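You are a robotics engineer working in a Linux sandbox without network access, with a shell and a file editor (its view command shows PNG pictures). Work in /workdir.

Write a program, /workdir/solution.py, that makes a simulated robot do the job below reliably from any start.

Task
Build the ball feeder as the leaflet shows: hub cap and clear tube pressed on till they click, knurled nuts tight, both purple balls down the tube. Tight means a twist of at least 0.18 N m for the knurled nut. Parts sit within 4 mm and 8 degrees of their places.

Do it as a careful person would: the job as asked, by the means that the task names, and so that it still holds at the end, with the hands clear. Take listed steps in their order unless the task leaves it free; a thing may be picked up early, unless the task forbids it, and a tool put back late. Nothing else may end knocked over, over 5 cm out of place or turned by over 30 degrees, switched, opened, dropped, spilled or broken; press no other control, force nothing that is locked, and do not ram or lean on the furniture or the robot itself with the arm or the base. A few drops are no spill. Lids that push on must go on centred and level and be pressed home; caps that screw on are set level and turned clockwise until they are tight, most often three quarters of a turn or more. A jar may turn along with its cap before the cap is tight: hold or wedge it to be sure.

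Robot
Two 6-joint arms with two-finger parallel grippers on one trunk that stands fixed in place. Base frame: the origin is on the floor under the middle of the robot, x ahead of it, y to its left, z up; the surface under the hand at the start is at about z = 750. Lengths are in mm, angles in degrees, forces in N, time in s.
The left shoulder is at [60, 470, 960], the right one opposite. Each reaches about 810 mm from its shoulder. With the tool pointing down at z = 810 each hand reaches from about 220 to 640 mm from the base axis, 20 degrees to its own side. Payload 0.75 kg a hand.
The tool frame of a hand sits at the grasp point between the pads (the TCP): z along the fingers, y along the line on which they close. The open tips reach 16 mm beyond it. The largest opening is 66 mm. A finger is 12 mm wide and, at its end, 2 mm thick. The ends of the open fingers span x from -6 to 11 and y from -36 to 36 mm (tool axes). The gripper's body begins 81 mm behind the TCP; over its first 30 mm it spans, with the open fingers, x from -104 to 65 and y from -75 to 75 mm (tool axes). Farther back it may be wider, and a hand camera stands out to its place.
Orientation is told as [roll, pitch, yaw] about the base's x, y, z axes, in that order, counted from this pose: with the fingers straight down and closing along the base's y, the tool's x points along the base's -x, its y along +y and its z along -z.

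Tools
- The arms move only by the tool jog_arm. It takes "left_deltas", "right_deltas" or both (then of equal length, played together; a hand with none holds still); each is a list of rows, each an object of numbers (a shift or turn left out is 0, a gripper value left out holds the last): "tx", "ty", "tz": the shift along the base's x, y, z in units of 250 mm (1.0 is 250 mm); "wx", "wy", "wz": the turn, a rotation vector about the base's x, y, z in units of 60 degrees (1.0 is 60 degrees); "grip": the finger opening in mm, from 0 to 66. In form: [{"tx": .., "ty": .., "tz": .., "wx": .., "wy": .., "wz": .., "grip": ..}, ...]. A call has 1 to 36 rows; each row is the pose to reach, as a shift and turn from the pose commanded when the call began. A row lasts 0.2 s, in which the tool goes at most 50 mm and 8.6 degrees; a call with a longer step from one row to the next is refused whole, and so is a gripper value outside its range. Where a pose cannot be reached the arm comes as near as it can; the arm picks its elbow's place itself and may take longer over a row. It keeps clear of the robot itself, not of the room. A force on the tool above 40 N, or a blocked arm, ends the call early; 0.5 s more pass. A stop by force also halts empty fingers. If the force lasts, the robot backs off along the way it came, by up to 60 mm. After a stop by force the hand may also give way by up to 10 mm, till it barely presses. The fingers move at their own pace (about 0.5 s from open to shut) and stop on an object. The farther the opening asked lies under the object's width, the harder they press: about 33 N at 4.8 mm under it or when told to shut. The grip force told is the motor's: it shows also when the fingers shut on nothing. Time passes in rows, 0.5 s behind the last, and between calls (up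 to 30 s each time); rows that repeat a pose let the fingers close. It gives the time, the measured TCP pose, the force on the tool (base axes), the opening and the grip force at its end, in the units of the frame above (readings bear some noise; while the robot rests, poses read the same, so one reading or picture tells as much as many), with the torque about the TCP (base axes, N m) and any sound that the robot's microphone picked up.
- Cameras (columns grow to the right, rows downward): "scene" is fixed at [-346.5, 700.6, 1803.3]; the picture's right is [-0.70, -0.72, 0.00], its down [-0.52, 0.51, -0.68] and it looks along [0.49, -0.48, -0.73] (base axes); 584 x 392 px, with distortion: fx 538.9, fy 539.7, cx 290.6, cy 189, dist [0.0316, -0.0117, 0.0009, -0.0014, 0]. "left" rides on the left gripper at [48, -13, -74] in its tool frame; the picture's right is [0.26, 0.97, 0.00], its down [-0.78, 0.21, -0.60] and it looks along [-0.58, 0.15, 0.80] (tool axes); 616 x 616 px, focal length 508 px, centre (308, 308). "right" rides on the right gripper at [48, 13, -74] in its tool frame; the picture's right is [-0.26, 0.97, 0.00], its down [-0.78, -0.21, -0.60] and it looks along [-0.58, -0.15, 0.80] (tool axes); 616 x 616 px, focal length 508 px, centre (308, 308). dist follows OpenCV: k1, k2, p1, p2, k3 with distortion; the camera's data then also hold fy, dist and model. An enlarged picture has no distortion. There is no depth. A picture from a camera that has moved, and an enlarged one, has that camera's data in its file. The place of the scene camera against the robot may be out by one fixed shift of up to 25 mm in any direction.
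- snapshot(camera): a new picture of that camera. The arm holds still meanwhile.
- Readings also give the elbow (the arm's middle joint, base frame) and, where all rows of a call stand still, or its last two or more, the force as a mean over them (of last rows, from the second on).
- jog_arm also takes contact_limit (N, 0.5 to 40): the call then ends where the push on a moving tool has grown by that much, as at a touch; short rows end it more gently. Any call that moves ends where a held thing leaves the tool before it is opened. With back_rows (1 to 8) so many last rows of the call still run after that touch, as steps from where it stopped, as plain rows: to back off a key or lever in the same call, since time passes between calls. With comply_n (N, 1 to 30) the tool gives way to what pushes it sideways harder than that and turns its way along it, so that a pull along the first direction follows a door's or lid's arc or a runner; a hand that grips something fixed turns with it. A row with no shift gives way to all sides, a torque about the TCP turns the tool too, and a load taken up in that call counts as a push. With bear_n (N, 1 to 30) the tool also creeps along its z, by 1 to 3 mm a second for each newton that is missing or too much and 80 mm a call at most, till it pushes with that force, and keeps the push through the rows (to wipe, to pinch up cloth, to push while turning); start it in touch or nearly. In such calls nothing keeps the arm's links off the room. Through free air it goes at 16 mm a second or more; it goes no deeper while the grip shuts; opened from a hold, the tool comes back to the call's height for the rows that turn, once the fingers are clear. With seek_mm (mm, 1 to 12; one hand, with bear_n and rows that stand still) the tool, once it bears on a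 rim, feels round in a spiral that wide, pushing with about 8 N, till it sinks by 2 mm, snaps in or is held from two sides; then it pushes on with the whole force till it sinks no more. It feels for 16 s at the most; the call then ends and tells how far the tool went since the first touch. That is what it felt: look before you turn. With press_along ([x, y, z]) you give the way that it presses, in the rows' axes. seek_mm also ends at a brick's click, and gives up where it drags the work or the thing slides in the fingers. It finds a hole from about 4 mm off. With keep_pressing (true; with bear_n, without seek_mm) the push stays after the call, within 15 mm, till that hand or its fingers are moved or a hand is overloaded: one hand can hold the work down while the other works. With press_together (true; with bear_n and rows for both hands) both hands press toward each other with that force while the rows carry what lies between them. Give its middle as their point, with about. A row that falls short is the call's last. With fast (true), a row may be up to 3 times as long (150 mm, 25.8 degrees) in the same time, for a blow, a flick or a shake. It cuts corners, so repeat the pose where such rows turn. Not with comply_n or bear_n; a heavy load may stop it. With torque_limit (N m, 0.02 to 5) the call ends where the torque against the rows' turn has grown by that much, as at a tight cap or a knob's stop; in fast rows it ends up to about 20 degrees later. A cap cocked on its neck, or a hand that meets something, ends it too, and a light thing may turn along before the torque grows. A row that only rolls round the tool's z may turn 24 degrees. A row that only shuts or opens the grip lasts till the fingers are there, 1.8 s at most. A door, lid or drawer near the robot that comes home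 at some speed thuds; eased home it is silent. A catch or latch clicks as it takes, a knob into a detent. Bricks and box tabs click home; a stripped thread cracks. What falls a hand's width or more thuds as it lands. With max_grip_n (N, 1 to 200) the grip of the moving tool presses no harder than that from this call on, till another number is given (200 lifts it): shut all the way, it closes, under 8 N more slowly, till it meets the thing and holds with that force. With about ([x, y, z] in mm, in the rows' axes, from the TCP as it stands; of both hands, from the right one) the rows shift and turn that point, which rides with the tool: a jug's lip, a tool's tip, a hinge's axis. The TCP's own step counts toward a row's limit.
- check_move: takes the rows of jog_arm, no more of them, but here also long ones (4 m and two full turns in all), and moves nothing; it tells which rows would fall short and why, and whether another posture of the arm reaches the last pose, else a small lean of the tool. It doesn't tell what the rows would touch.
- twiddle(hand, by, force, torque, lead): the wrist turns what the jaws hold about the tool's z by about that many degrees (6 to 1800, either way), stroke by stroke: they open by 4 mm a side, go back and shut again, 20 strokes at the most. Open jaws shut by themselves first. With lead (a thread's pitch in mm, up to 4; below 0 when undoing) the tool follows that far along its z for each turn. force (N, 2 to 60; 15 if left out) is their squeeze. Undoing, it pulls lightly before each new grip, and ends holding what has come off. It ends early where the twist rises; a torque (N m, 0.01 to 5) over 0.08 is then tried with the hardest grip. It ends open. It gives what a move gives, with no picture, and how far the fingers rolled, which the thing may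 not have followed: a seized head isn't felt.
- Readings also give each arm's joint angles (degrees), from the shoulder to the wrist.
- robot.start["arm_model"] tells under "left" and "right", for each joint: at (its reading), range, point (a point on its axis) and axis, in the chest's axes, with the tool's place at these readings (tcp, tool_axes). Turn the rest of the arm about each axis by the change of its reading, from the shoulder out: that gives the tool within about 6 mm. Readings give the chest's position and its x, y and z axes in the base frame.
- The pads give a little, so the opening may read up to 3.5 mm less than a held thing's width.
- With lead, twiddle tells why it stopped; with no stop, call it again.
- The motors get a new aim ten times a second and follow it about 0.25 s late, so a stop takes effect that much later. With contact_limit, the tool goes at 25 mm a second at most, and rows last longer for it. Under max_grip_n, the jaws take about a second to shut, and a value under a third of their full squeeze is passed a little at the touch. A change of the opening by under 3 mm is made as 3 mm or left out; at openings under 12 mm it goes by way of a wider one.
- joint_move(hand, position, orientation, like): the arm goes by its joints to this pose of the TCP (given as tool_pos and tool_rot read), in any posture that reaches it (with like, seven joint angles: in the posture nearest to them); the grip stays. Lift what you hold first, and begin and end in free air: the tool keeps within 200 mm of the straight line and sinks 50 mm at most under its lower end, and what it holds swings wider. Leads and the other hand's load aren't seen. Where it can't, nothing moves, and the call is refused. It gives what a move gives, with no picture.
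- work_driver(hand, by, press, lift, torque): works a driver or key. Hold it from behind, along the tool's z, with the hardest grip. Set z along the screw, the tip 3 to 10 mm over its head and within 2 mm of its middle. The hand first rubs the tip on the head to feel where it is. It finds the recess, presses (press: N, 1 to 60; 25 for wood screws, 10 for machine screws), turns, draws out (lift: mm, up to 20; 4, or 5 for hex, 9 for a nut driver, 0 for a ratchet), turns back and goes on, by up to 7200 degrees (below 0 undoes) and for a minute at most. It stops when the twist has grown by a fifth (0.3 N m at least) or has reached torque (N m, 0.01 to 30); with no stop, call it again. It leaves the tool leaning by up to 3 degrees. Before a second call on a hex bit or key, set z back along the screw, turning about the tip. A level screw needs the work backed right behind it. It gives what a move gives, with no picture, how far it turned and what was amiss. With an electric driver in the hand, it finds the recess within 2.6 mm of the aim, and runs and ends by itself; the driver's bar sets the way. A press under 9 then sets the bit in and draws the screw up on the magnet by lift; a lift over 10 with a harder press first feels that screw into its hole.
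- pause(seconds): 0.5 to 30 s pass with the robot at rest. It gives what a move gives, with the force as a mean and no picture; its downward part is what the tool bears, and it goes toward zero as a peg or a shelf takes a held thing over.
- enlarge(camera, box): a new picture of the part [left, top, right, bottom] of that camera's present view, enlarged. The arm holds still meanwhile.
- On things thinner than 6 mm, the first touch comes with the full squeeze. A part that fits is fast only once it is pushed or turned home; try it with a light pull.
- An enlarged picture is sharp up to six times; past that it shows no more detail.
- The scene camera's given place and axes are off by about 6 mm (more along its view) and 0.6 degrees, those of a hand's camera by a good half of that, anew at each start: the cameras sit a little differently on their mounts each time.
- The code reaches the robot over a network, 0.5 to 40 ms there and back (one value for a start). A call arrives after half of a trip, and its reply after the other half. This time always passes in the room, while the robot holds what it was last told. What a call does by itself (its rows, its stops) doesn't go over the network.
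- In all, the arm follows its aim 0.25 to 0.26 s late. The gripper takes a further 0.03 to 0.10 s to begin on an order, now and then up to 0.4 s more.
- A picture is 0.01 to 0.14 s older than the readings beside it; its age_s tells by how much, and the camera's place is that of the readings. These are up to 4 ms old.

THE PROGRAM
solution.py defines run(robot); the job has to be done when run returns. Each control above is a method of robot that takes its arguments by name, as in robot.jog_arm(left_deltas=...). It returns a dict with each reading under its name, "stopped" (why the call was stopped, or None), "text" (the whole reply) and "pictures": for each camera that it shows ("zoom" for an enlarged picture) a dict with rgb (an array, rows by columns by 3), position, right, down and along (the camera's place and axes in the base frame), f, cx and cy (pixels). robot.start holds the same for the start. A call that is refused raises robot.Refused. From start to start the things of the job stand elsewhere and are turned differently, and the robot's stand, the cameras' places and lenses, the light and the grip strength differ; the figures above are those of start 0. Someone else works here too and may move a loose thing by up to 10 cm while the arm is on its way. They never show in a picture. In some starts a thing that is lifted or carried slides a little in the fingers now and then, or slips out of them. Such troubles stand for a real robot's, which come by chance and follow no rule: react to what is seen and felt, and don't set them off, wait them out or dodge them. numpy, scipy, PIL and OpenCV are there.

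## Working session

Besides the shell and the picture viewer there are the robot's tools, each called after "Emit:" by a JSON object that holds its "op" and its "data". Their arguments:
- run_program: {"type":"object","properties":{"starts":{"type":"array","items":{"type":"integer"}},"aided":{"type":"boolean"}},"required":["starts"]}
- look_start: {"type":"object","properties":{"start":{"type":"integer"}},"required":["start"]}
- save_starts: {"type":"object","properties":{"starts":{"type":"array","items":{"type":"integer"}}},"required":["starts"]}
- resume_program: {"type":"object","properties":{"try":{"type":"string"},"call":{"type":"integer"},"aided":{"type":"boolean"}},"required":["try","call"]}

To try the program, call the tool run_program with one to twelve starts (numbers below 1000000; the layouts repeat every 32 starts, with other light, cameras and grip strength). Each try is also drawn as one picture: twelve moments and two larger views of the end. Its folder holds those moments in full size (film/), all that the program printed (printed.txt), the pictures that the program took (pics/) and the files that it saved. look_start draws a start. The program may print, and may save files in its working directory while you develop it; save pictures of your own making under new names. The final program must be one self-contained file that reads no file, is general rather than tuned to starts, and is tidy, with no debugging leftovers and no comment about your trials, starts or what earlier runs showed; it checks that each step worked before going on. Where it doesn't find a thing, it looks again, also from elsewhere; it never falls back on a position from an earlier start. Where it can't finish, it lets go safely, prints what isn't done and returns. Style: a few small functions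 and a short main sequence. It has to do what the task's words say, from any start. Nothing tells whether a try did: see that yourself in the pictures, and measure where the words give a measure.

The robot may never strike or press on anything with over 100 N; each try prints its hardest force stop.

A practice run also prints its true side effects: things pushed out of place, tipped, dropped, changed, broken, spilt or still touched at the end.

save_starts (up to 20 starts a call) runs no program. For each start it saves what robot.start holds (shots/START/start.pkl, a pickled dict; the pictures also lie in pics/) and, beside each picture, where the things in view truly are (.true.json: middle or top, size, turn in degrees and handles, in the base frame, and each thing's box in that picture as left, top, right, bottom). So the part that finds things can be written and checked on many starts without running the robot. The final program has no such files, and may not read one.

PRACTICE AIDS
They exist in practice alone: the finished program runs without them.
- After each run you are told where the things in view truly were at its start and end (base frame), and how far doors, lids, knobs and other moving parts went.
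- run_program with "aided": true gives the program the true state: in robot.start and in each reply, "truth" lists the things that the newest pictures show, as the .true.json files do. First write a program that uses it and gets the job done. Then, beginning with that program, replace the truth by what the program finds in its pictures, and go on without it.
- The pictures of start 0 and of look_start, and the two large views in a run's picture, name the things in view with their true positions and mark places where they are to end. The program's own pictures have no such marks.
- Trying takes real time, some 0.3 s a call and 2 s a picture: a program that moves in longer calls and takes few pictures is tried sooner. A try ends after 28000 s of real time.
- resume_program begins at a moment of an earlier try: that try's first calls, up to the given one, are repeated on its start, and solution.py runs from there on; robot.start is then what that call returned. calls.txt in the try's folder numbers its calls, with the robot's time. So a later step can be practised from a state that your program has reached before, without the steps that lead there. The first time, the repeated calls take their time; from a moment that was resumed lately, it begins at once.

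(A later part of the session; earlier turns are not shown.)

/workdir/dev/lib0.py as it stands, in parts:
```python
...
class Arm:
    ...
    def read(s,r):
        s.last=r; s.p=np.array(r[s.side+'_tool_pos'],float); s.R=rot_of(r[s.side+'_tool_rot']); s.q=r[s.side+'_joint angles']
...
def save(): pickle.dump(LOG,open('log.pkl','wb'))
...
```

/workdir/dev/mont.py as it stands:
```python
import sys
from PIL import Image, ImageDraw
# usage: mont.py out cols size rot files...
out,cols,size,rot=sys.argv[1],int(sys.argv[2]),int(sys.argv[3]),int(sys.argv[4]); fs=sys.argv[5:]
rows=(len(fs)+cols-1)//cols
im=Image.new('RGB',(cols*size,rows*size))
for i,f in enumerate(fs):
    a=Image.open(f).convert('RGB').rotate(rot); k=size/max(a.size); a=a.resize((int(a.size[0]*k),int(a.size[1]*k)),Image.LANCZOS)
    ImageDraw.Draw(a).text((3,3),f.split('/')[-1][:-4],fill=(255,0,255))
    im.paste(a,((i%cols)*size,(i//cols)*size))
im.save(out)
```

```bash
cd /workdir; ls runs/004_start0; cat runs/004_start0/printed.txt
```

```text
calls.txt
film
film.png
log.pkl
pics
printed.txt
solution.py
base [341.  61. 956.] [-1.3  3.8  1.9] [55.4, 28.7, 0.0, 68.3, 0.3, 83.4, 40.8] 1.14 1.03
base [412.  43. 941.] [-23.2   5.6   6. ] [48.6, 57.2, 0.0, 19.9, 10.2, 115.3, 36.9] 1.27 1.24
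base [377.  72. 942.] [ -1.1  -0.6 -14.3] [53.1, 42.9, 0.0, 50.1, -4.1, 98.2, -27.2] 1.7 0.96
base [363. 156. 906.] [-0.4  0.4  8.2] [38.6, 9.5, 0.0, 110.8, 24.9, 42.7, -57.2] 1.5 1.07
base [294.  33. 906.] [0.6 1.9 4.7] [71.9, 29.5, 0.0, 80.3, -27.9, 70.9, 91.0] 1.31 1.34
servo [206. 300. 879.] [ 0.2 -4.7  3.3] [43.0, -27.2, 0.0, 156.5, 16.9, 28.4, -30.2] 1.24 1.07
servo [248. 228. 902.] [-1.6  3.8 -0.3] [53.2, 10.5, 0.0, 110.4, -2.1, 78.9, -5.9] 1.54 1.03
servo [199. 215. 877.] [ 1.8 -2.7  2.9] [74.6, 1.6, 0.0, 127.9, -23.9, 57.0, 113.8] 2.34 1.11
wheel [400. 364. 884.] [-5.9  0.2 -4.3] [14.7, 20.3, 0.0, 100.5, 5.0, 79.2, 13.1] 1.28 0.83
wheel [316. 364. 861.] [4.2 1.2 0.5] [30.8, -10.2, 0.0, 148.2, -32.4, 24.2, 58.7] 1.51 1.35
tube [332. 189. 882.] [ 1.4  1.6 -0.2] [41.9, 25.5, 0.0, 91.1, 7.5, 81.5, 19.9] 1.6 0.72
tube [314. 253. 870.] [-1.6 -3.  -2.4] [33.2, 4.0, 0.0, 126.4, 18.8, 44.4, -70.3] 1.31 0.98
base [364. -25. 914.] [ 0.7 -1.6 -2.7] [51.6, 28.6, 0.0, 79.9, 12.6, 55.6, -34.0] 1.7 1.29
base [381.  64. 943.] [ -5.5 -39.3 -13.3] [56.7, 60.4, 0.0, 15.6, 2.5, 102.6, -12.8] 2.03 1.05
chute [242.  16. 883.] [-1.7  0.3  3. ] [70.8, 57.1, 0.0, 32.6, -3.2, 109.7, -9.8] 1.35 0.97
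chute [226. -74. 854.] [-1.4 -2.4 -7.5] [63.6, 13.3, 0.0, 122.9, 26.3, 18.2, -39.4] 1.29 0.92
chute [201.  -0. 875.] [ 3.3 -1.3  4.6] [77.3, 30.0, 0.0, 82.5, -12.2, 65.2, 71.9] 1.73 0.82
cap [330. -88. 844.] [-4.4 -0.4 -6.7] [53.9, 22.3, 0.0, 106.6, 5.4, 32.9, -9.9] 1.31 0.87
nut [ 321. -177.  839.] [0.8 1.6 4.8] [53.5, 10.0, 0.0, 127.3, -28.3, 21.7, 47.7] 1.44 0.93
shelf [ 434. -147.  919.] [0.6 0.8 2.3] [38.0, 45.8, 0.0, 47.3, 7.5, 104.8, 24.0] 1.69 0.89
shelf [ 337. -173.  891.] [ 1.1 -1.  -2.6] [52.6, 8.9, 0.0, 115.6, -18.2, 41.6, 49.4] 1.17 1.04
bridge [ 330. -275.  923.] [-1.7  2.3  4.9] [43.8, 9.4, 0.0, 106.1, -12.6, 79.2, -41.6] 1.14 0.81
bridge [ 330. -396.  878.] [2.3 1.3 3.1] [-4.9, -1.3, 0.0, 134.7, 37.1, 54.9, -119.2] 2.12 0.99
bridge [ 285. -293.  892.] [-2.5 -4.8 -1.7] [41.0, -9.5, 0.0, 136.1, -6.5, 44.8, 30.4] 1.32 1.0
```

```bash
cd /workdir; python3 - <<'E'
import pickle
from PIL import Image
L=pickle.load(open('runs/004_start0/log.pkl','rb'))
import os; os.makedirs('tmp/v',exist_ok=True)
for i,e in enumerate(L): Image.fromarray(e['pic']['rgb']).save(f'tmp/v/{i}.png')
print([(i,e['tag']) for i,e in enumerate(L) if i%2==0])
E
python3 dev/mont.py tmp/a.png 3 616 180 tmp/v/{2,6,24,11,13,15,17,19,21}.png
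```

```text
[(0, 'base'), (2, 'base'), (4, 'base'), (6, 'base'), (8, 'base'), (10, 'servo'), (12, 'servo'), (14, 'servo'), (16, 'wheel'), (18, 'wheel'), (20, 'tube'), (22, 'tube'), (24, 'base'), (26, 'base'), (28, 'chute'), (30, 'chute'), (32, 'chute'), (34, 'cap'), (36, 'nut'), (38, 'shelf'), (40, 'shelf'), (42, 'bridge'), (44, 'bridge'), (46, 'bridge')]
```

View /workdir/tmp/a.png

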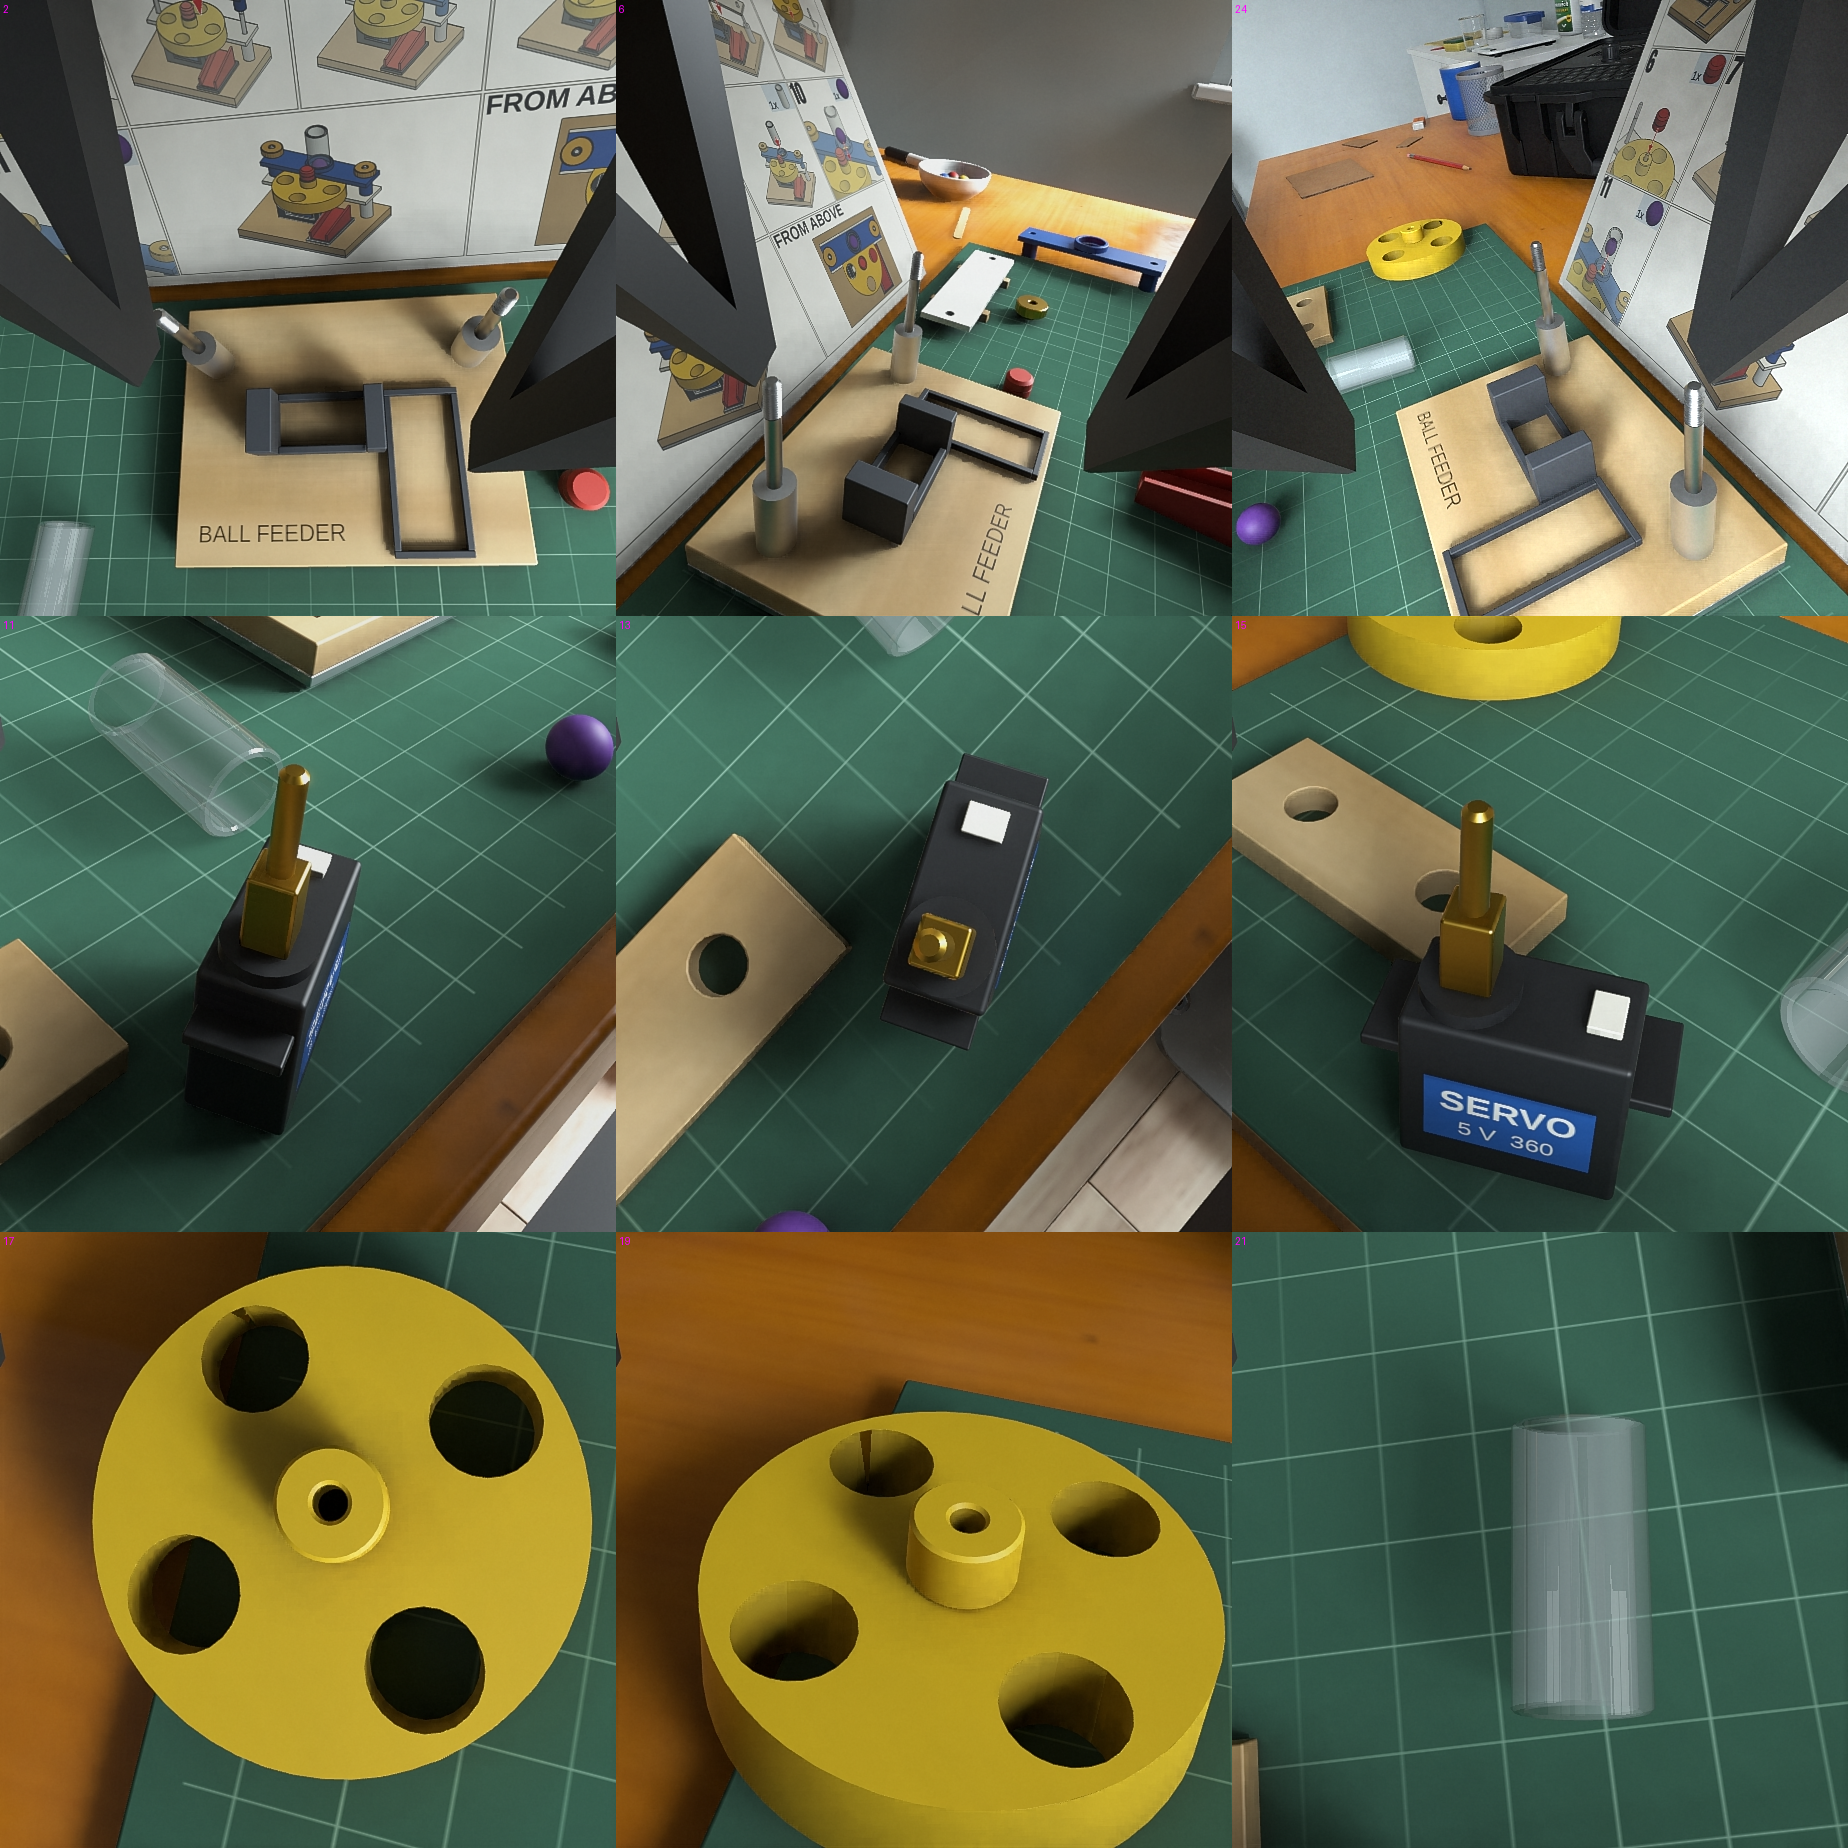

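```bash
cd /workdir; python3 dev/mont.py tmp/a.png 3 560 180 tmp/v/{29,31,33,35,37,41,43,45,47}.png
```

```text
(no output)
```

View /workdir/tmp/a.png

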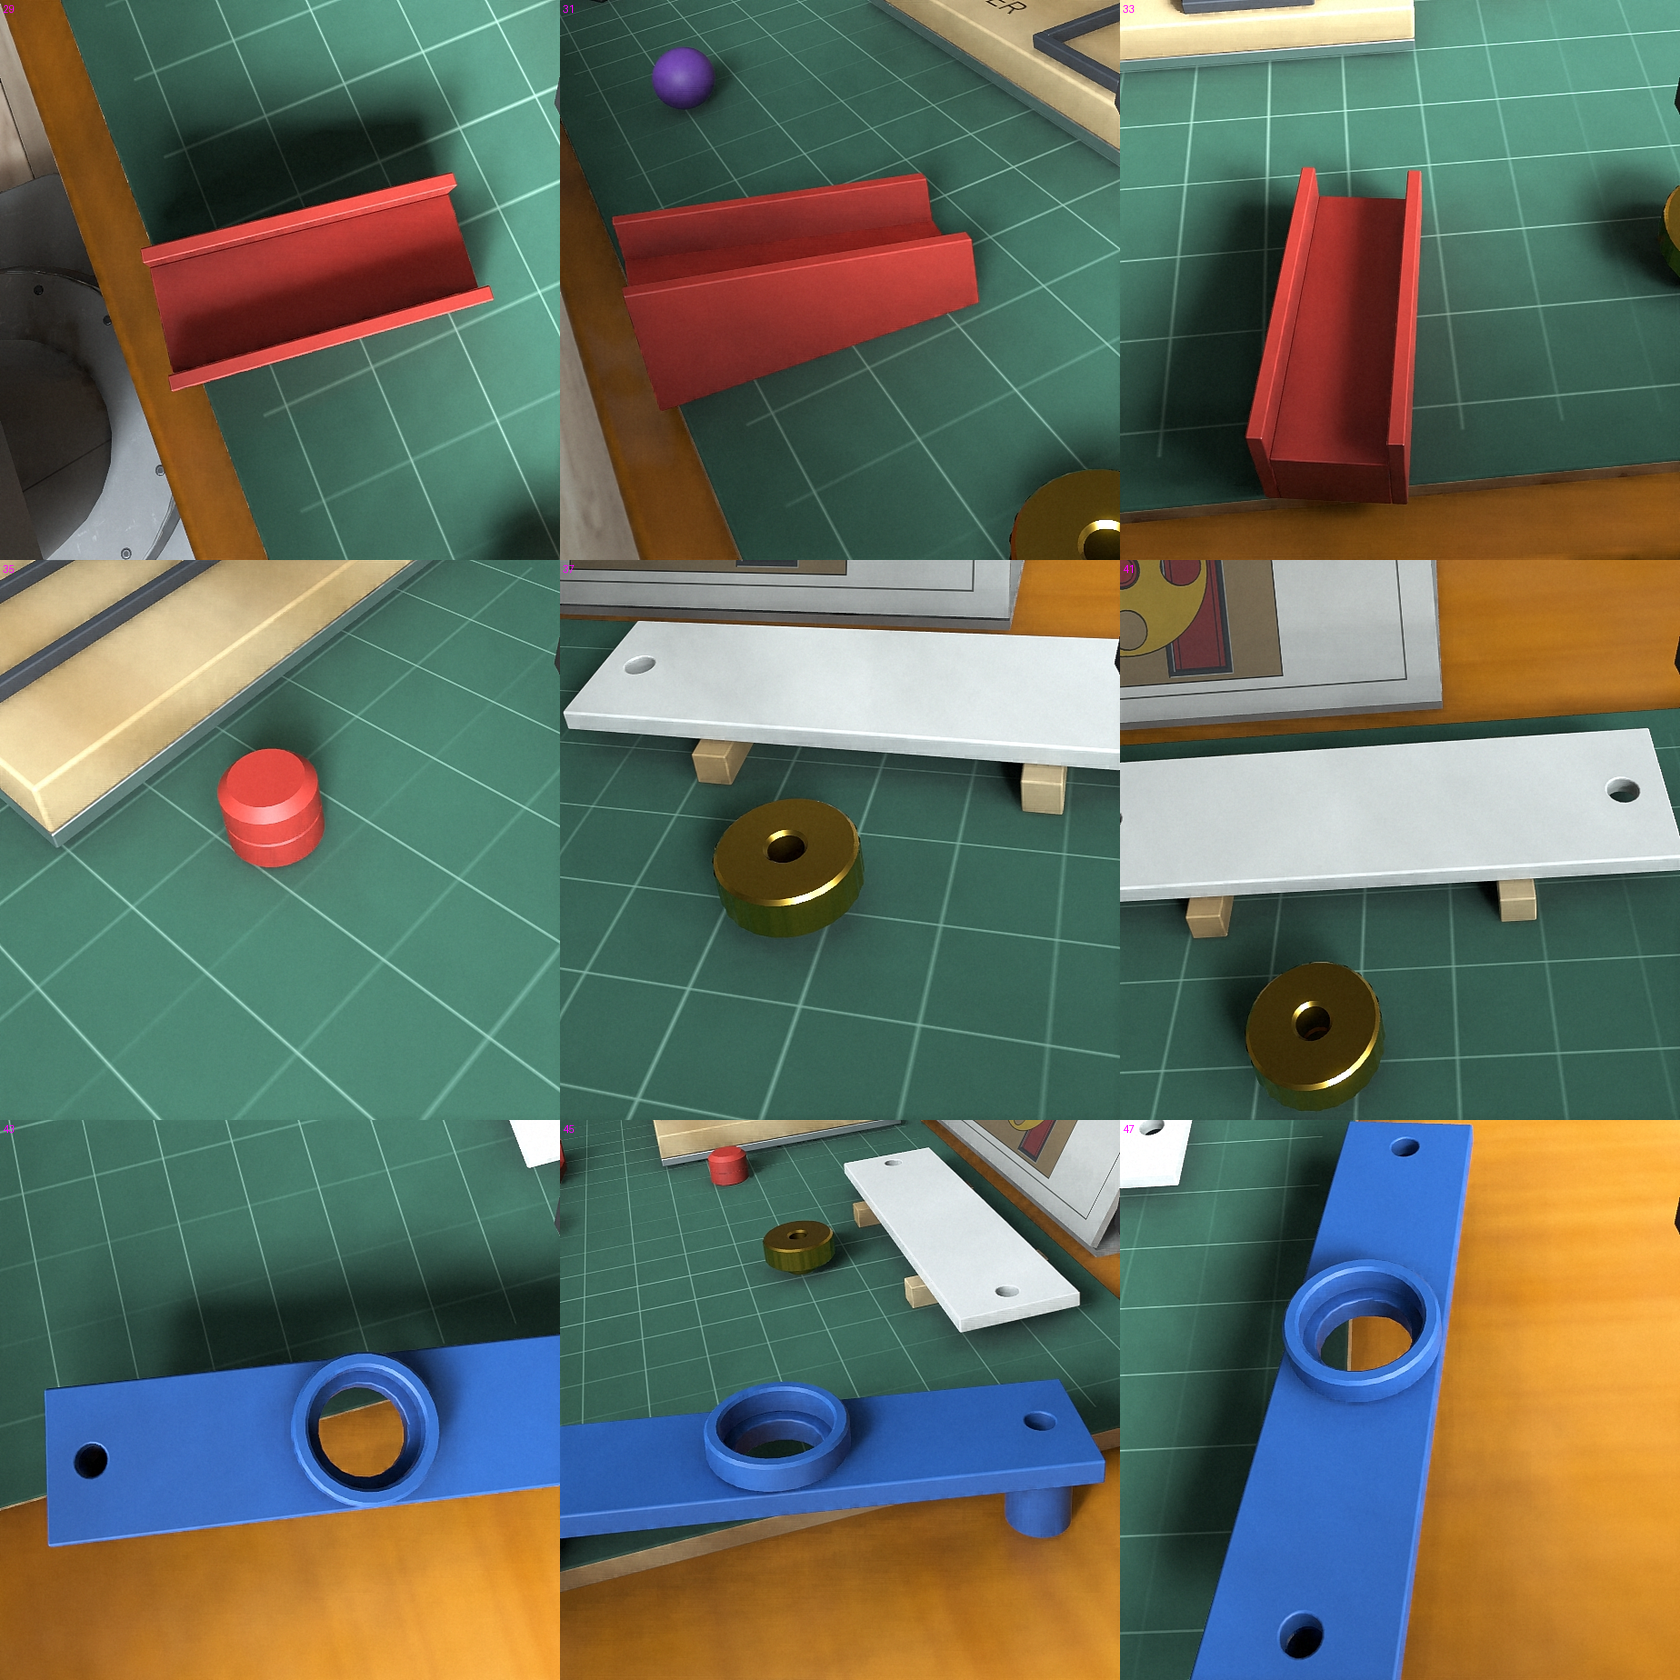

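```bash
cd /workdir; cat > dev/grid.py <<'E'
import numpy as np, cv2
from scipy.spatial.transform import Rotation as Rot
Z=757.
class View:
    def __init__(s,pic):
        s.rgb=pic['rgb']; s.f=pic['f']; s.c=np.array([pic['cx'],pic['cy']])-0.5
        R=np.array([pic['right'],pic['down'],pic['along']]).T
        u,_,v=np.linalg.svd(R); s.R=u@v; s.p=np.array(pic['position'],float)
    def rays(s,uv): 
        uv=np.atleast_2d(uv); return np.c_[(uv-s.c)/s.f,np.ones(len(uv))]
    def proj(s,P):
        c=(np.atleast_2d(P)-s.p)@s.R; return c[:,:2]/c[:,2:]*s.f+s.c
    def plane(s,uv,z=Z):
        d=s.rays(uv)@s.R.T; return s.p+d*((z-s.p[2])/d[:,2:])
def green(rgb):
    f=cv2.GaussianBlur(rgb.astype(np.float32),(0,0),2.0)+3
    r,g,b=f[...,0],f[...,1],f[...,2]
    return (g>1.2*r)&(g>1.02*b)&(b>0.85*r)&(g>18)
def ridges(v):
    k=min(v.f/507.5,2.0)**0.7
    L=np.log(v.rgb.astype(np.float32).mean(2)+12)
    s=1.1*k
    G=cv2.GaussianBlur(L,(0,0),s)
    gx=cv2.Sobel(G,cv2.CV_32F,1,0,ksize=1)/2; gy=cv2.Sobel(G,cv2.CV_32F,0,1,ksize=1)/2
    xx=cv2.Sobel(G,cv2.CV_32F,2,0,ksize=1); yy=cv2.Sobel(G,cv2.CV_32F,0,2,ksize=1); xy=cv2.Sobel(gx,cv2.CV_32F,0,1,ksize=1)/2
    lam=(xx+yy)/2-np.hypot((xx-yy)/2,xy)
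    w=np.maximum(-lam,0)
    a=cv2.GaussianBlur((yy-xx)*w,(0,0),2.5*k); b=cv2.GaussianBlur(-2*xy*w,(0,0),2.5*k)
    th=np.arctan2(b,a)/2; nx,ny=np.cos(th),np.sin(th)
    t=-(gx*nx+gy*ny)/np.minimum(lam,-1e-6)
    m=cv2.erode(green(v.rgb).astype(np.uint8),np.ones((5,5),np.uint8))>0
    coh=np.hypot(a,b)/(cv2.GaussianBlur(w*w,(0,0),2.5*k)+1e-9)
    ok=m&(w*s*s>0.02)&(np.abs(t)<0.5)&(coh>0.6)
    ok[:3]=ok[-3:]=False; ok[:,:3]=ok[:,-3:]=False
    y,x=np.nonzero(ok); n=np.c_[nx[ok],ny[ok]]
    return np.c_[x,y]+n*t[ok][:,None],n
def orient(v,uv,n):
    d=v.rays(uv); N=np.cross(d,np.c_[-n[:,1],n[:,0],0*n[:,0]]); N/=np.linalg.norm(N,axis=1)[:,None]
    R=v.R.copy()
    for sc in (.12,.08,.05,.03,.03,.02,.02):
        W=N@R.T; ax=np.argmin(np.abs(W[:,:2]),1); e=W[np.arange(len(W)),ax]
        J=np.cross(W,np.eye(3)[ax]); w=1/(1+(e/sc)**2)**2
        dw=-np.linalg.solve((J*w[:,None]).T@J+np.eye(3)*.05,(J*w[:,None]).T@e)
        R=Rot.from_rotvec(dw).as_matrix()@R
    keep=np.abs(e)<.06
    return R,1-ax,keep   # axis whose coordinate is constant
def locate(v,pitch=20.,org=(0,0)):
    uv,n=ridges(v)
    if len(uv)<200: return None
    R,ax,keep=orient(v,uv,n); uv,ax=uv[keep],ax[keep]
    D=v.rays(uv); i=np.arange(len(uv))
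    d=D@R.T; a=-d[i,ax]/d[:,2]; wt=np.clip(-d[:,2]/np.linalg.norm(d,axis=1),0,1)**2
    h0=v.p[2]-Z; hs=h0+np.arange(-25,25.1,.5)
    ph=[np.exp(2j*np.pi*np.outer(hs,a[ax==k])/pitch)@wt[ax==k] for k in(0,1)]
    j=np.argmax(np.abs(ph[0])+np.abs(ph[1])); p=v.p.copy(); p[2]=Z+hs[j]
    for k in(0,1):
        x=org[k]-np.angle(ph[k][j])*pitch/2/np.pi
        p[k]=x+np.round((p[k]-x)/pitch)*pitch
    for sc in (6,4,3,2,1.5,1,.7,.5,.5):
        d=D@R.T; t=(Z-p[2])/d[:,2]; X=p[ax]+t*d[i,ax]-np.array(org)[ax]
        e=(X+pitch/2)%pitch-pitch/2
        g=np.eye(3)[ax]; g[:,2]=-d[i,ax]/d[:,2]
        pix=v.f/(t*np.linalg.norm(g,axis=1))
        J=np.c_[g,np.cross(d*t[:,None],g)]*pix[:,None]; e=e*pix
        w=1/(1+(e/sc)**2)**2
        H=(J*w[:,None]).T@J
        x=-np.linalg.solve(H+np.eye(6)*1e-6,(J*w[:,None]).T@e)
        p+=x[:3]; R=Rot.from_rotvec(x[3:]).as_matrix()@R
    return dict(R=R,p=p,n=len(uv),inl=np.mean(np.abs(e)<1),med=np.median(np.abs(e)),sd=np.sqrt(np.diag(np.linalg.inv(H)))*.5,uv=uv,e=e)
E
python3 - <<'E'
import sys,pickle,time; sys.path.insert(0,'dev')
from grid import *
np.set_printoptions(precision=2,suppress=True,linewidth=200)
L=pickle.load(open('runs/004_start0/log.pkl','rb'))
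for i,e in enumerate(L):
    v=View(e['pic']); t=time.time(); r=locate(v)
    if r is None: print(i,None); continue
    print(i,e['side'][0],r['n'],round(r['inl'],2),round(r['med'],2),'dp',r['p']-v.p,'dw',Rot.from_matrix(r['R']@v.R.T).as_rotvec(degrees=True),round(time.time()-t,2))
E
```

```text
0 l 2253 0.95 0.12 dp [-23.47 -18.7    2.93] dw [ 1.86  0.64 -0.69] 0.18
1 l 357 1.0 0.04 dp [-3.84  2.47  2.82] dw [ 1.68  0.56 -0.7 ] 0.03
2 l 2551 0.99 0.1 dp [ -6.54 -16.44  -8.36] dw [ 3.49  2.27 -0.56] 0.04
3 l 679 0.58 0.72 dp [-27.96  32.75  -2.22] dw [-2.54 -2.01 -1.18] 0.03
4 l 3800 0.99 0.07 dp [-4.52  0.2   4.16] dw [ 1.6   0.87 -0.53] 0.05
5 l 408 0.97 0.05 dp [-0.37  1.78  4.  ] dw [ 1.25  1.75 -0.59] 0.04
6 l 1902 0.97 0.09 dp [14.06  1.35  2.67] dw [ 1.02  1.29 -1.76] 0.03
7 l 1810 0.98 0.09 dp [-6.1   1.24  2.71] dw [ 1.03  1.26 -1.76] 0.04
8 l 1868 0.48 1.15 dp [  3.81   0.88 -20.52] dw [ 5.63 -0.24  0.02] 0.05
9 l 464 0.78 0.08 dp [ -2.68  15.09 -29.13] dw [ -4.82 -14.88  -9.36] 0.04
10 l 3672 0.47 1.17 dp [-5.9   7.97 -3.17] dw [-0.5   0.52 -2.25] 0.06
11 l 5124 0.87 0.12 dp [-5.84  2.58  2.4 ] dw [ 1.    1.22 -1.68] 0.06
12 l 5687 0.98 0.1 dp [16.6   0.25  4.07] dw [ 1.46  0.78 -0.92] 0.06
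13 l 3673 0.85 0.2 dp [-3.55  2.96  4.15] dw [ 0.88  0.77 -0.94] 0.05
14 l 3312 1.0 0.08 dp [16.69  4.3   2.81] dw [ 1.72 -0.52 -0.68] 0.05
15 l 5076 0.92 0.08 dp [-3.28  4.38  2.39] dw [ 1.73 -0.58 -0.67] 0.05
16 l 1834 0.9 0.09 dp [-3.29  1.63  3.57] dw [ 0.51  1.84 -1.12] 0.03
17 l 1311 0.96 0.11 dp [-2.73  2.4   3.6 ] dw [ 0.3   1.99 -1.13] 0.04
18 l 959 0.94 0.04 dp [-5.43  3.27  3.02] dw [ 1.76  0.88 -0.64] 0.04
19 l 310 0.97 0.09 dp [-5.31  4.54  5.59] dw [ 1.72  1.33 -0.91] 0.04
20 l 5984 0.99 0.15 dp [-3.28  2.42  3.89] dw [ 0.97  1.16 -1.15] 0.06
21 l 5882 0.95 0.13 dp [-2.6   0.95  4.09] dw [ 1.35  1.36 -1.09] 0.06
22 l 5635 0.65 0.64 dp [-6.19 -1.92  5.29] dw [ 1.75  1.56 -1.6 ] 0.05
23 l 5941 0.82 0.13 dp [-6.24  0.85  2.61] dw [ 0.68  1.45 -1.64] 0.05
24 r 2315 0.99 0.11 dp [-2.59 -0.74  0.6 ] dw [2.39 1.95 0.04] 0.04
25 r 2092 0.98 0.09 dp [-2.84 -0.55  0.42] dw [2.4  1.89 0.04] 0.04
26 r 2852 0.98 0.09 dp [-0.36 -3.3   0.99] dw [2.43 2.78 2.07] 0.04
27 r 1264 0.95 0.17 dp [-0.51 -4.22 -0.7 ] dw [2.67 2.83 1.97] 0.04
28 r 5294 0.96 0.15 dp [-0.94 -4.   -0.2 ] dw [1.7  4.35 1.2 ] 0.07
29 r 3401 0.87 0.18 dp [ 0.04 -5.38  0.04] dw [2.03 4.6  1.25] 0.06
30 r 3238 0.41 1.42 dp [-1.28 -5.38 -4.92] dw [ 3.32  0.58 -0.54] 0.06
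31 r 4503 0.89 0.18 dp [-2.2  -0.23  0.81] dw [ 1.34  1.16 -1.51] 0.05
32 r 3926 0.95 0.15 dp [-2.73 -8.31  2.28] dw [ 0.57  3.33 -0.02] 0.05
33 r 4609 0.8 0.13 dp [-2.28 -7.68  3.09] dw [ 0.39  3.54 -0.1 ] 0.05
34 r 3659 0.43 1.24 dp [-2.39 -7.92 -4.29] dw [ 3.82  0.98 -0.39] 0.05
35 r 4251 0.79 0.14 dp [-2.29 -1.48  0.18] dw [ 1.38  1.52 -1.14] 0.05
36 r 3815 0.95 0.07 dp [-1.78 13.62  0.17] dw [ 0.73  1.63 -1.58] 0.05
37 r 3552 1.0 0.07 dp [-1.76 -6.48  0.24] dw [ 0.74  1.65 -1.56] 0.06
38 r 3299 0.89 0.15 dp [-2.21 11.33  0.06] dw [3.7  2.84 1.08] 0.05
39 r 3307 0.71 0.31 dp [-2.43 -8.1   1.02] dw [3.58 2.77 1.1 ] 0.1
40 r 2838 0.91 0.1 dp [-23.09  -7.93  -0.08] dw [ 1.36  2.35 -0.79] 0.04
41 r 2371 0.98 0.06 dp [-2.87 -7.04  0.6 ] dw [ 1.15  2.47 -0.91] 0.04
42 r 5504 0.99 0.11 dp [-7.72 -2.6  -6.54] dw [ 2.83  3.1  -0.28] 0.06
43 r 3263 0.83 0.27 dp [-7.68  2.56 -5.42] dw [ 1.7   3.12 -0.36] 0.05
44 r 1938 0.98 0.09 dp [ 16.74 -17.02  -0.6 ] dw [ 2.88 -1.46 -1.36] 0.04
45 r 3650 0.94 0.1 dp [-3.24  2.98 -0.68] dw [ 2.91 -1.47 -1.37] 0.05
46 r 1803 0.92 0.18 dp [ -5.76 -25.29  -1.6 ] dw [ 2.    1.89 -0.75] 0.04
47 r 1851 0.87 0.12 dp [-6.04 -4.25 -1.98] dw [ 1.93  1.8  -0.9 ] 0.05
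```

```bash
cd /workdir; python3 - <<'E'
import re
s=open('dev/grid.py').read()
a=s.index("    G=cv2.GaussianBlur(L"); b=s.index("    lam=")
s=s[:a]+'''    x=np.arange(-int(4*s),int(4*s)+1,dtype=np.float32); g0=np.exp(-x*x/2/s/s); g0/=g0.sum()
    g1=x*g0/s**2; g2=(x*x/s**2-1)*g0/s**2; g2-=g0*g2.sum()
    gx,gy,xx,yy,xy=(cv2.sepFilter2D(L,-1,a,b) for a,b in((g1,g0),(g0,g1),(g2,g0),(g0,g2),(g1,g1)))
'''+s[b:]
open('dev/grid.py','w').write(s)
E
python3 - <<'E'
import sys,pickle,time; sys.path.insert(0,'dev')
from grid import *
np.set_printoptions(precision=2,suppress=True,linewidth=200)
L=pickle.load(open('runs/004_start0/log.pkl','rb'))
for i,e in enumerate(L):
    v=View(e['pic']); t=time.time(); r=locate(v)
    if r is None: print(i,None); continue
    R,_,_=orient(v,*ridges(v))
    print(i,e['side'][0],r['n'],round(r['inl'],2),round(r['med'],2),'dp',r['p']-v.p,'dw',Rot.from_matrix(r['R']@v.R.T).as_rotvec(degrees=True),Rot.from_matrix(R@v.R.T).as_rotvec(degrees=True))
    if i in(12,20,13):
        v.R,v.p=r['R'],r['p']; uv,n=ridges(v); P=v.plane(uv); Q=v.plane(uv+np.c_[-n[:,1],n[:,0]]); ax=np.argmin(np.abs(Q-P)[:,:2],1)
        for k in (0,1):
            x=P[ax==k,k]; c=np.round(x/20); print('   ',k,[(round(float(np.median(x[c==j])),2),int((c==j).sum())) for j in np.unique(c) if (c==j).sum()>40])
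E
```

```text
0 l 2149 0.93 0.12 dp [ -3.55 -18.57   2.93] dw [ 1.83  0.62 -0.7 ] [-0.44  0.34 -0.8 ]
1 l 339 1.0 0.04 dp [-3.92  2.53  2.76] dw [ 1.67  0.54 -0.71] [ 1.23 -0.14 -0.9 ]
2 l 2327 0.98 0.1 dp [ -6.46 -16.48  -8.36] dw [ 3.5   2.29 -0.56] [ 1.69  2.7  -0.3 ]
3 l 666 0.67 0.61 dp [-42.47  24.41  -3.38] dw [-0.83 -4.7  -2.25] [ 3.74  2.61 -0.55]
4 l 3666 0.98 0.06 dp [-4.56  0.19  4.16] dw [ 1.6   0.86 -0.53] [ 1.22  0.47 -0.52]
5 l 403 0.96 0.05 dp [-0.33  1.77  4.  ] dw [ 1.25  1.76 -0.59] [ 1.09  0.41 -0.49]
6 l 1864 0.95 0.09 dp [-6.06  1.33  2.63] dw [ 1.01  1.26 -1.76] [ 0.07  1.02 -1.8 ]
7 l 1815 0.97 0.1 dp [-6.19  1.22  2.7 ] dw [ 1.03  1.23 -1.75] [ 0.3   1.04 -1.72]
8 l 1874 0.99 0.05 dp [-3.85  2.44  3.42] dw [ 1.85 -0.3  -0.12] [ 2.25 -0.48 -0.13]
9 l 463 0.8 0.08 dp [ 17.48  -4.63 -29.38] dw [ -4.85 -14.91  -9.38] [ -4.8  -15.04  -9.46]
10 l 3697 0.97 0.1 dp [-6.36  1.36  1.97] dw [ 1.08  1.1  -1.45] [ 0.69  0.9  -1.52]
11 l 5180 0.87 0.12 dp [-5.84  2.57  2.39] dw [ 1.    1.22 -1.68] [ 0.98  0.99 -1.6 ]
12 l 5832 0.98 0.1 dp [-3.39  0.25  4.07] dw [ 1.46  0.78 -0.92] [ 1.4   0.81 -0.92]
    0 [(219.99, 466), (239.98, 397), (260.0, 377), (280.35, 452), (299.99, 539), (319.98, 323), (340.0, 229), (360.0, 155), (379.99, 112), (400.01, 89), (420.0, 75), (440.05, 69)]
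    1 [(0.1, 47), (20.03, 102), (39.99, 117), (59.88, 124), (79.8, 116), (99.7, 71), (120.29, 118), (140.21, 162), (160.14, 285), (180.03, 315), (199.94, 282), (219.85, 258), (239.78, 205), (259.7, 234), (273.49, 152), (300.2, 183), (320.11, 171), (340.03, 111), (359.95, 62), (379.86, 82)]
13 l 3723 0.85 0.19 dp [-3.54  2.93  4.15] dw [ 0.89  0.77 -0.94] [ 1.33  0.96 -0.94]
    0 [(219.99, 488), (239.97, 502), (260.05, 328), (280.39, 290), (299.98, 319), (319.99, 179)]
    1 [(180.02, 168), (200.03, 261), (220.0, 259), (239.94, 279), (259.85, 298), (280.36, 151), (300.26, 152), (320.06, 90)]
14 l 3252 0.99 0.08 dp [-3.3  4.3  2.8] dw [ 1.72 -0.52 -0.68] [ 1.85 -0.89 -0.64]
15 l 5092 0.92 0.08 dp [-3.28  4.38  2.39] dw [ 1.73 -0.58 -0.67] [ 1.83 -0.74 -0.64]
16 l 1738 0.87 0.09 dp [-3.29  1.66  3.57] dw [ 0.5   1.84 -1.12] [ 1.02  1.46 -1.14]
17 l 1267 0.95 0.11 dp [-2.69  2.4   3.6 ] dw [ 0.3   2.   -1.13] [ 0.5   1.27 -1.09]
18 l 879 0.92 0.03 dp [-5.4   3.31  3.03] dw [ 1.75  0.89 -0.64] [ 2.35  0.26 -0.5 ]
19 l 297 0.97 0.09 dp [-5.32  4.49  5.6 ] dw [ 1.73  1.33 -0.91] [ 1.17  2.07 -1.22]
20 l 5481 0.98 0.15 dp [-3.27  2.4   3.88] dw [ 0.97  1.17 -1.15] [-0.66  0.98 -1.04]
    0 [(259.82, 370), (280.25, 369), (299.96, 457), (319.99, 332), (340.0, 385), (360.03, 337), (380.04, 243), (400.04, 238), (420.03, 224), (439.99, 239)]
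    1 [(99.33, 43), (120.02, 103), (140.07, 163), (160.09, 358), (180.03, 363), (199.97, 241), (219.93, 338), (239.88, 308), (259.78, 285), (279.81, 173), (300.25, 122), (320.13, 174), (339.99, 91)]
21 l 5627 0.95 0.13 dp [-2.62  0.96  4.09] dw [ 1.35  1.35 -1.09] [ 1.26  0.94 -1.12]
22 l 5389 0.97 0.12 dp [-6.25  0.27  3.12] dw [ 0.9   1.46 -1.63] [ 0.66  1.17 -1.66]
23 l 5781 0.82 0.13 dp [-6.25  0.85  2.61] dw [ 0.68  1.45 -1.65] [ 0.82  1.43 -1.64]
24 r 2290 0.97 0.1 dp [-2.61 -0.73  0.6 ] dw [2.39 1.95 0.03] [3.57 1.64 0.09]
25 r 2065 0.97 0.09 dp [-2.83 -0.55  0.43] dw [2.4  1.89 0.04] [2.96 1.84 0.04]
26 r 2887 0.97 0.1 dp [-0.33 -3.28  0.98] dw [2.43 2.79 2.07] [3.42 2.58 1.98]
27 r 1275 0.94 0.17 dp [-0.56 -4.2  -0.69] dw [2.67 2.82 1.97] [2.58 2.74 2.07]
28 r 5141 0.93 0.15 dp [-0.93 -4.   -0.19] dw [1.7  4.35 1.2 ] [1.93 4.1  1.28]
29 r 3373 0.86 0.18 dp [ 0.04 -5.35  0.05] dw [2.02 4.6  1.25] [1.9  4.34 1.22]
30 r 3240 0.9 0.13 dp [-2.03 -0.31  0.92] dw [ 1.34  1.23 -1.5 ] [ 1.91  1.   -1.42]
31 r 4512 0.88 0.18 dp [-2.19 -0.23  0.81] dw [ 1.34  1.16 -1.51] [ 1.57  1.17 -1.49]
32 r 3798 0.93 0.16 dp [-2.72 -8.22  2.27] dw [ 0.55  3.33 -0.03] [-2.25  2.9  -0.37]
33 r 4453 0.79 0.13 dp [-2.28 -7.68  3.1 ] dw [ 0.39  3.54 -0.1 ] [ 0.31  3.09 -0.09]
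34 r 3704 0.93 0.1 dp [-2.12 -2.27 -0.22] dw [ 1.59  1.52 -1.04] [ 1.96  1.57 -1.  ]
35 r 4308 0.78 0.14 dp [-2.3  -1.47  0.18] dw [ 1.38  1.52 -1.14] [ 1.64  1.49 -1.07]
36 r 3619 0.93 0.07 dp [-1.76 -6.36  0.19] dw [ 0.72  1.63 -1.58] [ 1.38  1.56 -1.47]
37 r 3391 1.0 0.06 dp [-1.75 -6.49  0.25] dw [ 0.75  1.65 -1.56] [ 0.72  1.38 -1.62]
38 r 3178 0.85 0.15 dp [-2.43 -8.76  0.05] dw [3.72 2.79 1.08] [3.71 2.33 1.08]
39 r 3225 0.64 0.17 dp [-4.54 -8.63  1.49] dw [3.69 2.28 1.1 ] [3.86 2.89 1.07]
40 r 2686 0.9 0.11 dp [-3.11 -7.94 -0.19] dw [ 1.37  2.33 -0.78] [ 0.52  1.97 -0.96]
41 r 2230 0.98 0.06 dp [-2.84 -7.05  0.61] dw [ 1.15  2.47 -0.91] [ 1.01  1.93 -0.99]
42 r 5220 0.98 0.1 dp [-7.73 -2.55 -6.54] dw [ 2.82  3.1  -0.28] [4.46 3.24 0.26]
43 r 3193 0.82 0.27 dp [-7.71  2.67 -5.41] dw [ 1.67  3.11 -0.36] [ 2.91  3.19 -0.27]
44 r 1902 0.96 0.08 dp [-3.27  3.02 -0.57] dw [ 2.87 -1.46 -1.36] [ 3.54 -3.06 -1.33]
45 r 3575 0.93 0.1 dp [-3.24  2.99 -0.67] dw [ 2.91 -1.47 -1.37] [ 3.66 -1.49 -1.37]
46 r 1717 0.92 0.19 dp [ 14.13 -25.1   -1.95] dw [ 2.    1.82 -0.76] [-3.16 -2.51 -2.8 ]
47 r 1765 0.86 0.11 dp [-6.01 -4.26 -1.91] dw [ 1.93  1.81 -0.89] [ 2.01  0.91 -0.83]
```

```bash
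cd /workdir; cat > dev/bund.py <<'E'
import sys,pickle,time; sys.path.insert(0,'dev')
from grid import *
import scipy.sparse as sp, scipy.sparse.linalg as spl
np.set_printoptions(precision=2,suppress=True,linewidth=200)
L=pickle.load(open('runs/004_start0/log.pkl','rb'))
V=[];
for i in range(0,len(L),2):
    v=View(L[i]['pic']); r=locate(v); p=r['p'].copy()
    want=np.array([-4,2]) if L[i]['side']=='left' else np.array([-3,-3])
    p[:2]-=np.round((p[:2]-v.p[:2]-want)/20)*20
    obs=[]
    for w in (v,View(L[i+1]['pic'])):
        w.R,w.p=r['R'],p; uv,n=ridges(w); P=w.plane(uv); Q=w.plane(uv+np.c_[-n[:,1],n[:,0]]); d=np.abs(Q-P)[:,:2]; ax=np.argmin(d,1)
        X=P[np.arange(len(P)),ax]; ok=(d.min(1)<.25*d.max(1))&(np.abs((X+10)%20-10)<1.5)&(P[:,0]>210)&(P[:,0]<470)&(np.abs(P[:,1]-60)<345)
        idx=np.where(ax==0,np.round((X-200)/20),20+np.round((X+300)/20)).astype(int)
        obs.append((w.rays(uv[ok]),ax[ok],idx[ok],np.full(ok.sum(),w.f)))
    V.append([r['R'],p]+[np.concatenate(o) for o in zip(*obs)])
line=np.r_[200+20*np.arange(20),-300+20*np.arange(40)].astype(float); nom=line.copy()
for it in range(12):
    n=len(V)*6; H=np.zeros((n+60,n+60)); b=np.zeros(n+60); es=[]; cnt=np.zeros(60)
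    for k,(R,p,D,ax,idx,f) in enumerate(V):
        i=np.arange(len(D)); d=D@R.T; t=(Z-p[2])/d[:,2]; e=p[ax]+t*d[i,ax]-line[idx]
        g=np.eye(3)[ax]; g[:,2]=-d[i,ax]/d[:,2]; pix=f/(t*np.linalg.norm(g,axis=1))
        J=np.zeros((len(D),66)); J[:,:6]=np.c_[g,np.cross(d*t[:,None],g)]; J[i,6+idx]=-1; J*=pix[:,None]; e=e*pix
        w=1/(1+(e/(1 if it<5 else .4))**2)**2; ii=np.r_[6*k+np.arange(6),n+np.arange(60)]
        H[np.ix_(ii,ii)]+=(J*w[:,None]).T@J; b[ii]+=(J*w[:,None]).T@e; es.append(np.median(np.abs(e))); np.add.at(cnt,idx,w)
    H[n:,n:]+=np.eye(60)*3; b[n:]+=3*(line-nom)
    x=-np.linalg.solve(H,b); line+=x[n:]
    for k,v in enumerate(V): v[1]=v[1]+x[6*k:6*k+3]; v[0]=Rot.from_rotvec(x[6*k+3:6*k+6]).as_matrix()@v[0]
print(np.array(es))
for a in (slice(0,20),slice(20,60)): print([(int(a),round(float(b),2)) for a,b,c in zip(nom[a],(line-nom)[a],cnt[a]) if c>100])
pickle.dump([(v[0],v[1]) for v in V],open('tmp/poses4.pkl','wb'))
E
python3 dev/bund.py
```

```text
[0.09 0.07 0.04 0.05 0.06 0.13 0.08 0.04 0.03 0.1  0.03 0.04 0.05 0.06 0.09 0.05 0.06 0.09 0.04 0.08 0.08 0.05 0.1  0.08]
[(220, -0.05), (240, -0.05), (260, -0.03), (280, 0.33), (300, -0.03), (320, -0.03), (340, -0.03), (360, -0.03), (380, -0.03), (400, -0.04), (420, -0.02), (440, 0.0)]
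[(-260, -0.17), (-240, -0.16), (-220, 0.34), (-200, 0.26), (-180, 0.18), (-160, 0.09), (-140, 0.01), (-120, -0.07), (-100, -0.18), (-80, -0.27), (-60, 0.26), (-40, 0.23), (-20, 0.13), (0, 0.08), (20, 0.01), (40, -0.03), (60, -0.13), (80, -0.23), (100, -0.3), (120, 0.29), (140, 0.24), (160, 0.19), (180, 0.08), (200, -0.0), (220, -0.08), (240, -0.15), (260, -0.24), (280, 0.31), (300, 0.29), (320, 0.21), (340, 0.13), (360, 0.06), (380, -0.02)]
```

```bash
cd /workdir; cat dev/lib0.py > solution.py; cat >> solution.py <<'E'
import time
np.set_printoptions(precision=1,suppress=True,linewidth=200)
def run(robot):
    A=Arm(robot,'left'); t0=time.time()
    p0=A.p.copy(); Rc=A.R.copy(); cmd=p0.copy(); out=[]
    def rel(ds,**kw):
        nonlocal cmd
        rows=[dict(tx=d[0]/250,ty=d[1]/250,tz=d[2]/250) for d in np.array(ds,float).tolist()]
        t=time.time(); r=robot.jog_arm(left_deltas=rows,**kw); A.read(r); cmd=cmd+ds[-1]
        out.append((cmd.copy(),A.p.copy(),A.R.copy(),A.q,r['left_contact_force']))
        print(np.array(ds[-1]),'cmd',cmd-tgt,'got',A.p-tgt,'rot',Rot.from_matrix(A.R@Rc.T).as_rotvec(degrees=True),'F',r['left_contact_force'],r['time_s'],round(time.time()-t,1))
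    tgt=np.array([330,130,930.])
    rel([(tgt-p0)*i/5 for i in range(1,6)])
    rel([[0,0,0]]*5)
    for ax in (0,2):
        for sg in (1,-1):
            for k in range(4): rel([np.eye(3)[ax]*2*sg])
    for k in range(3):
        rel([np.array([8,8,8.])*[(-1)**i,1-2*((i//2)%2),(-1)**i]*(1-i/12) for i in range(13)])
        rel([np.array([5,-5,5.])*(1,-1,.5)[k]])
    for k in range(6): rel([tgt-A.p])
    print(time.time()-t0)
    pickle.dump(out,open('mv.pkl','wb'))
E
```

```text
(no output)
```

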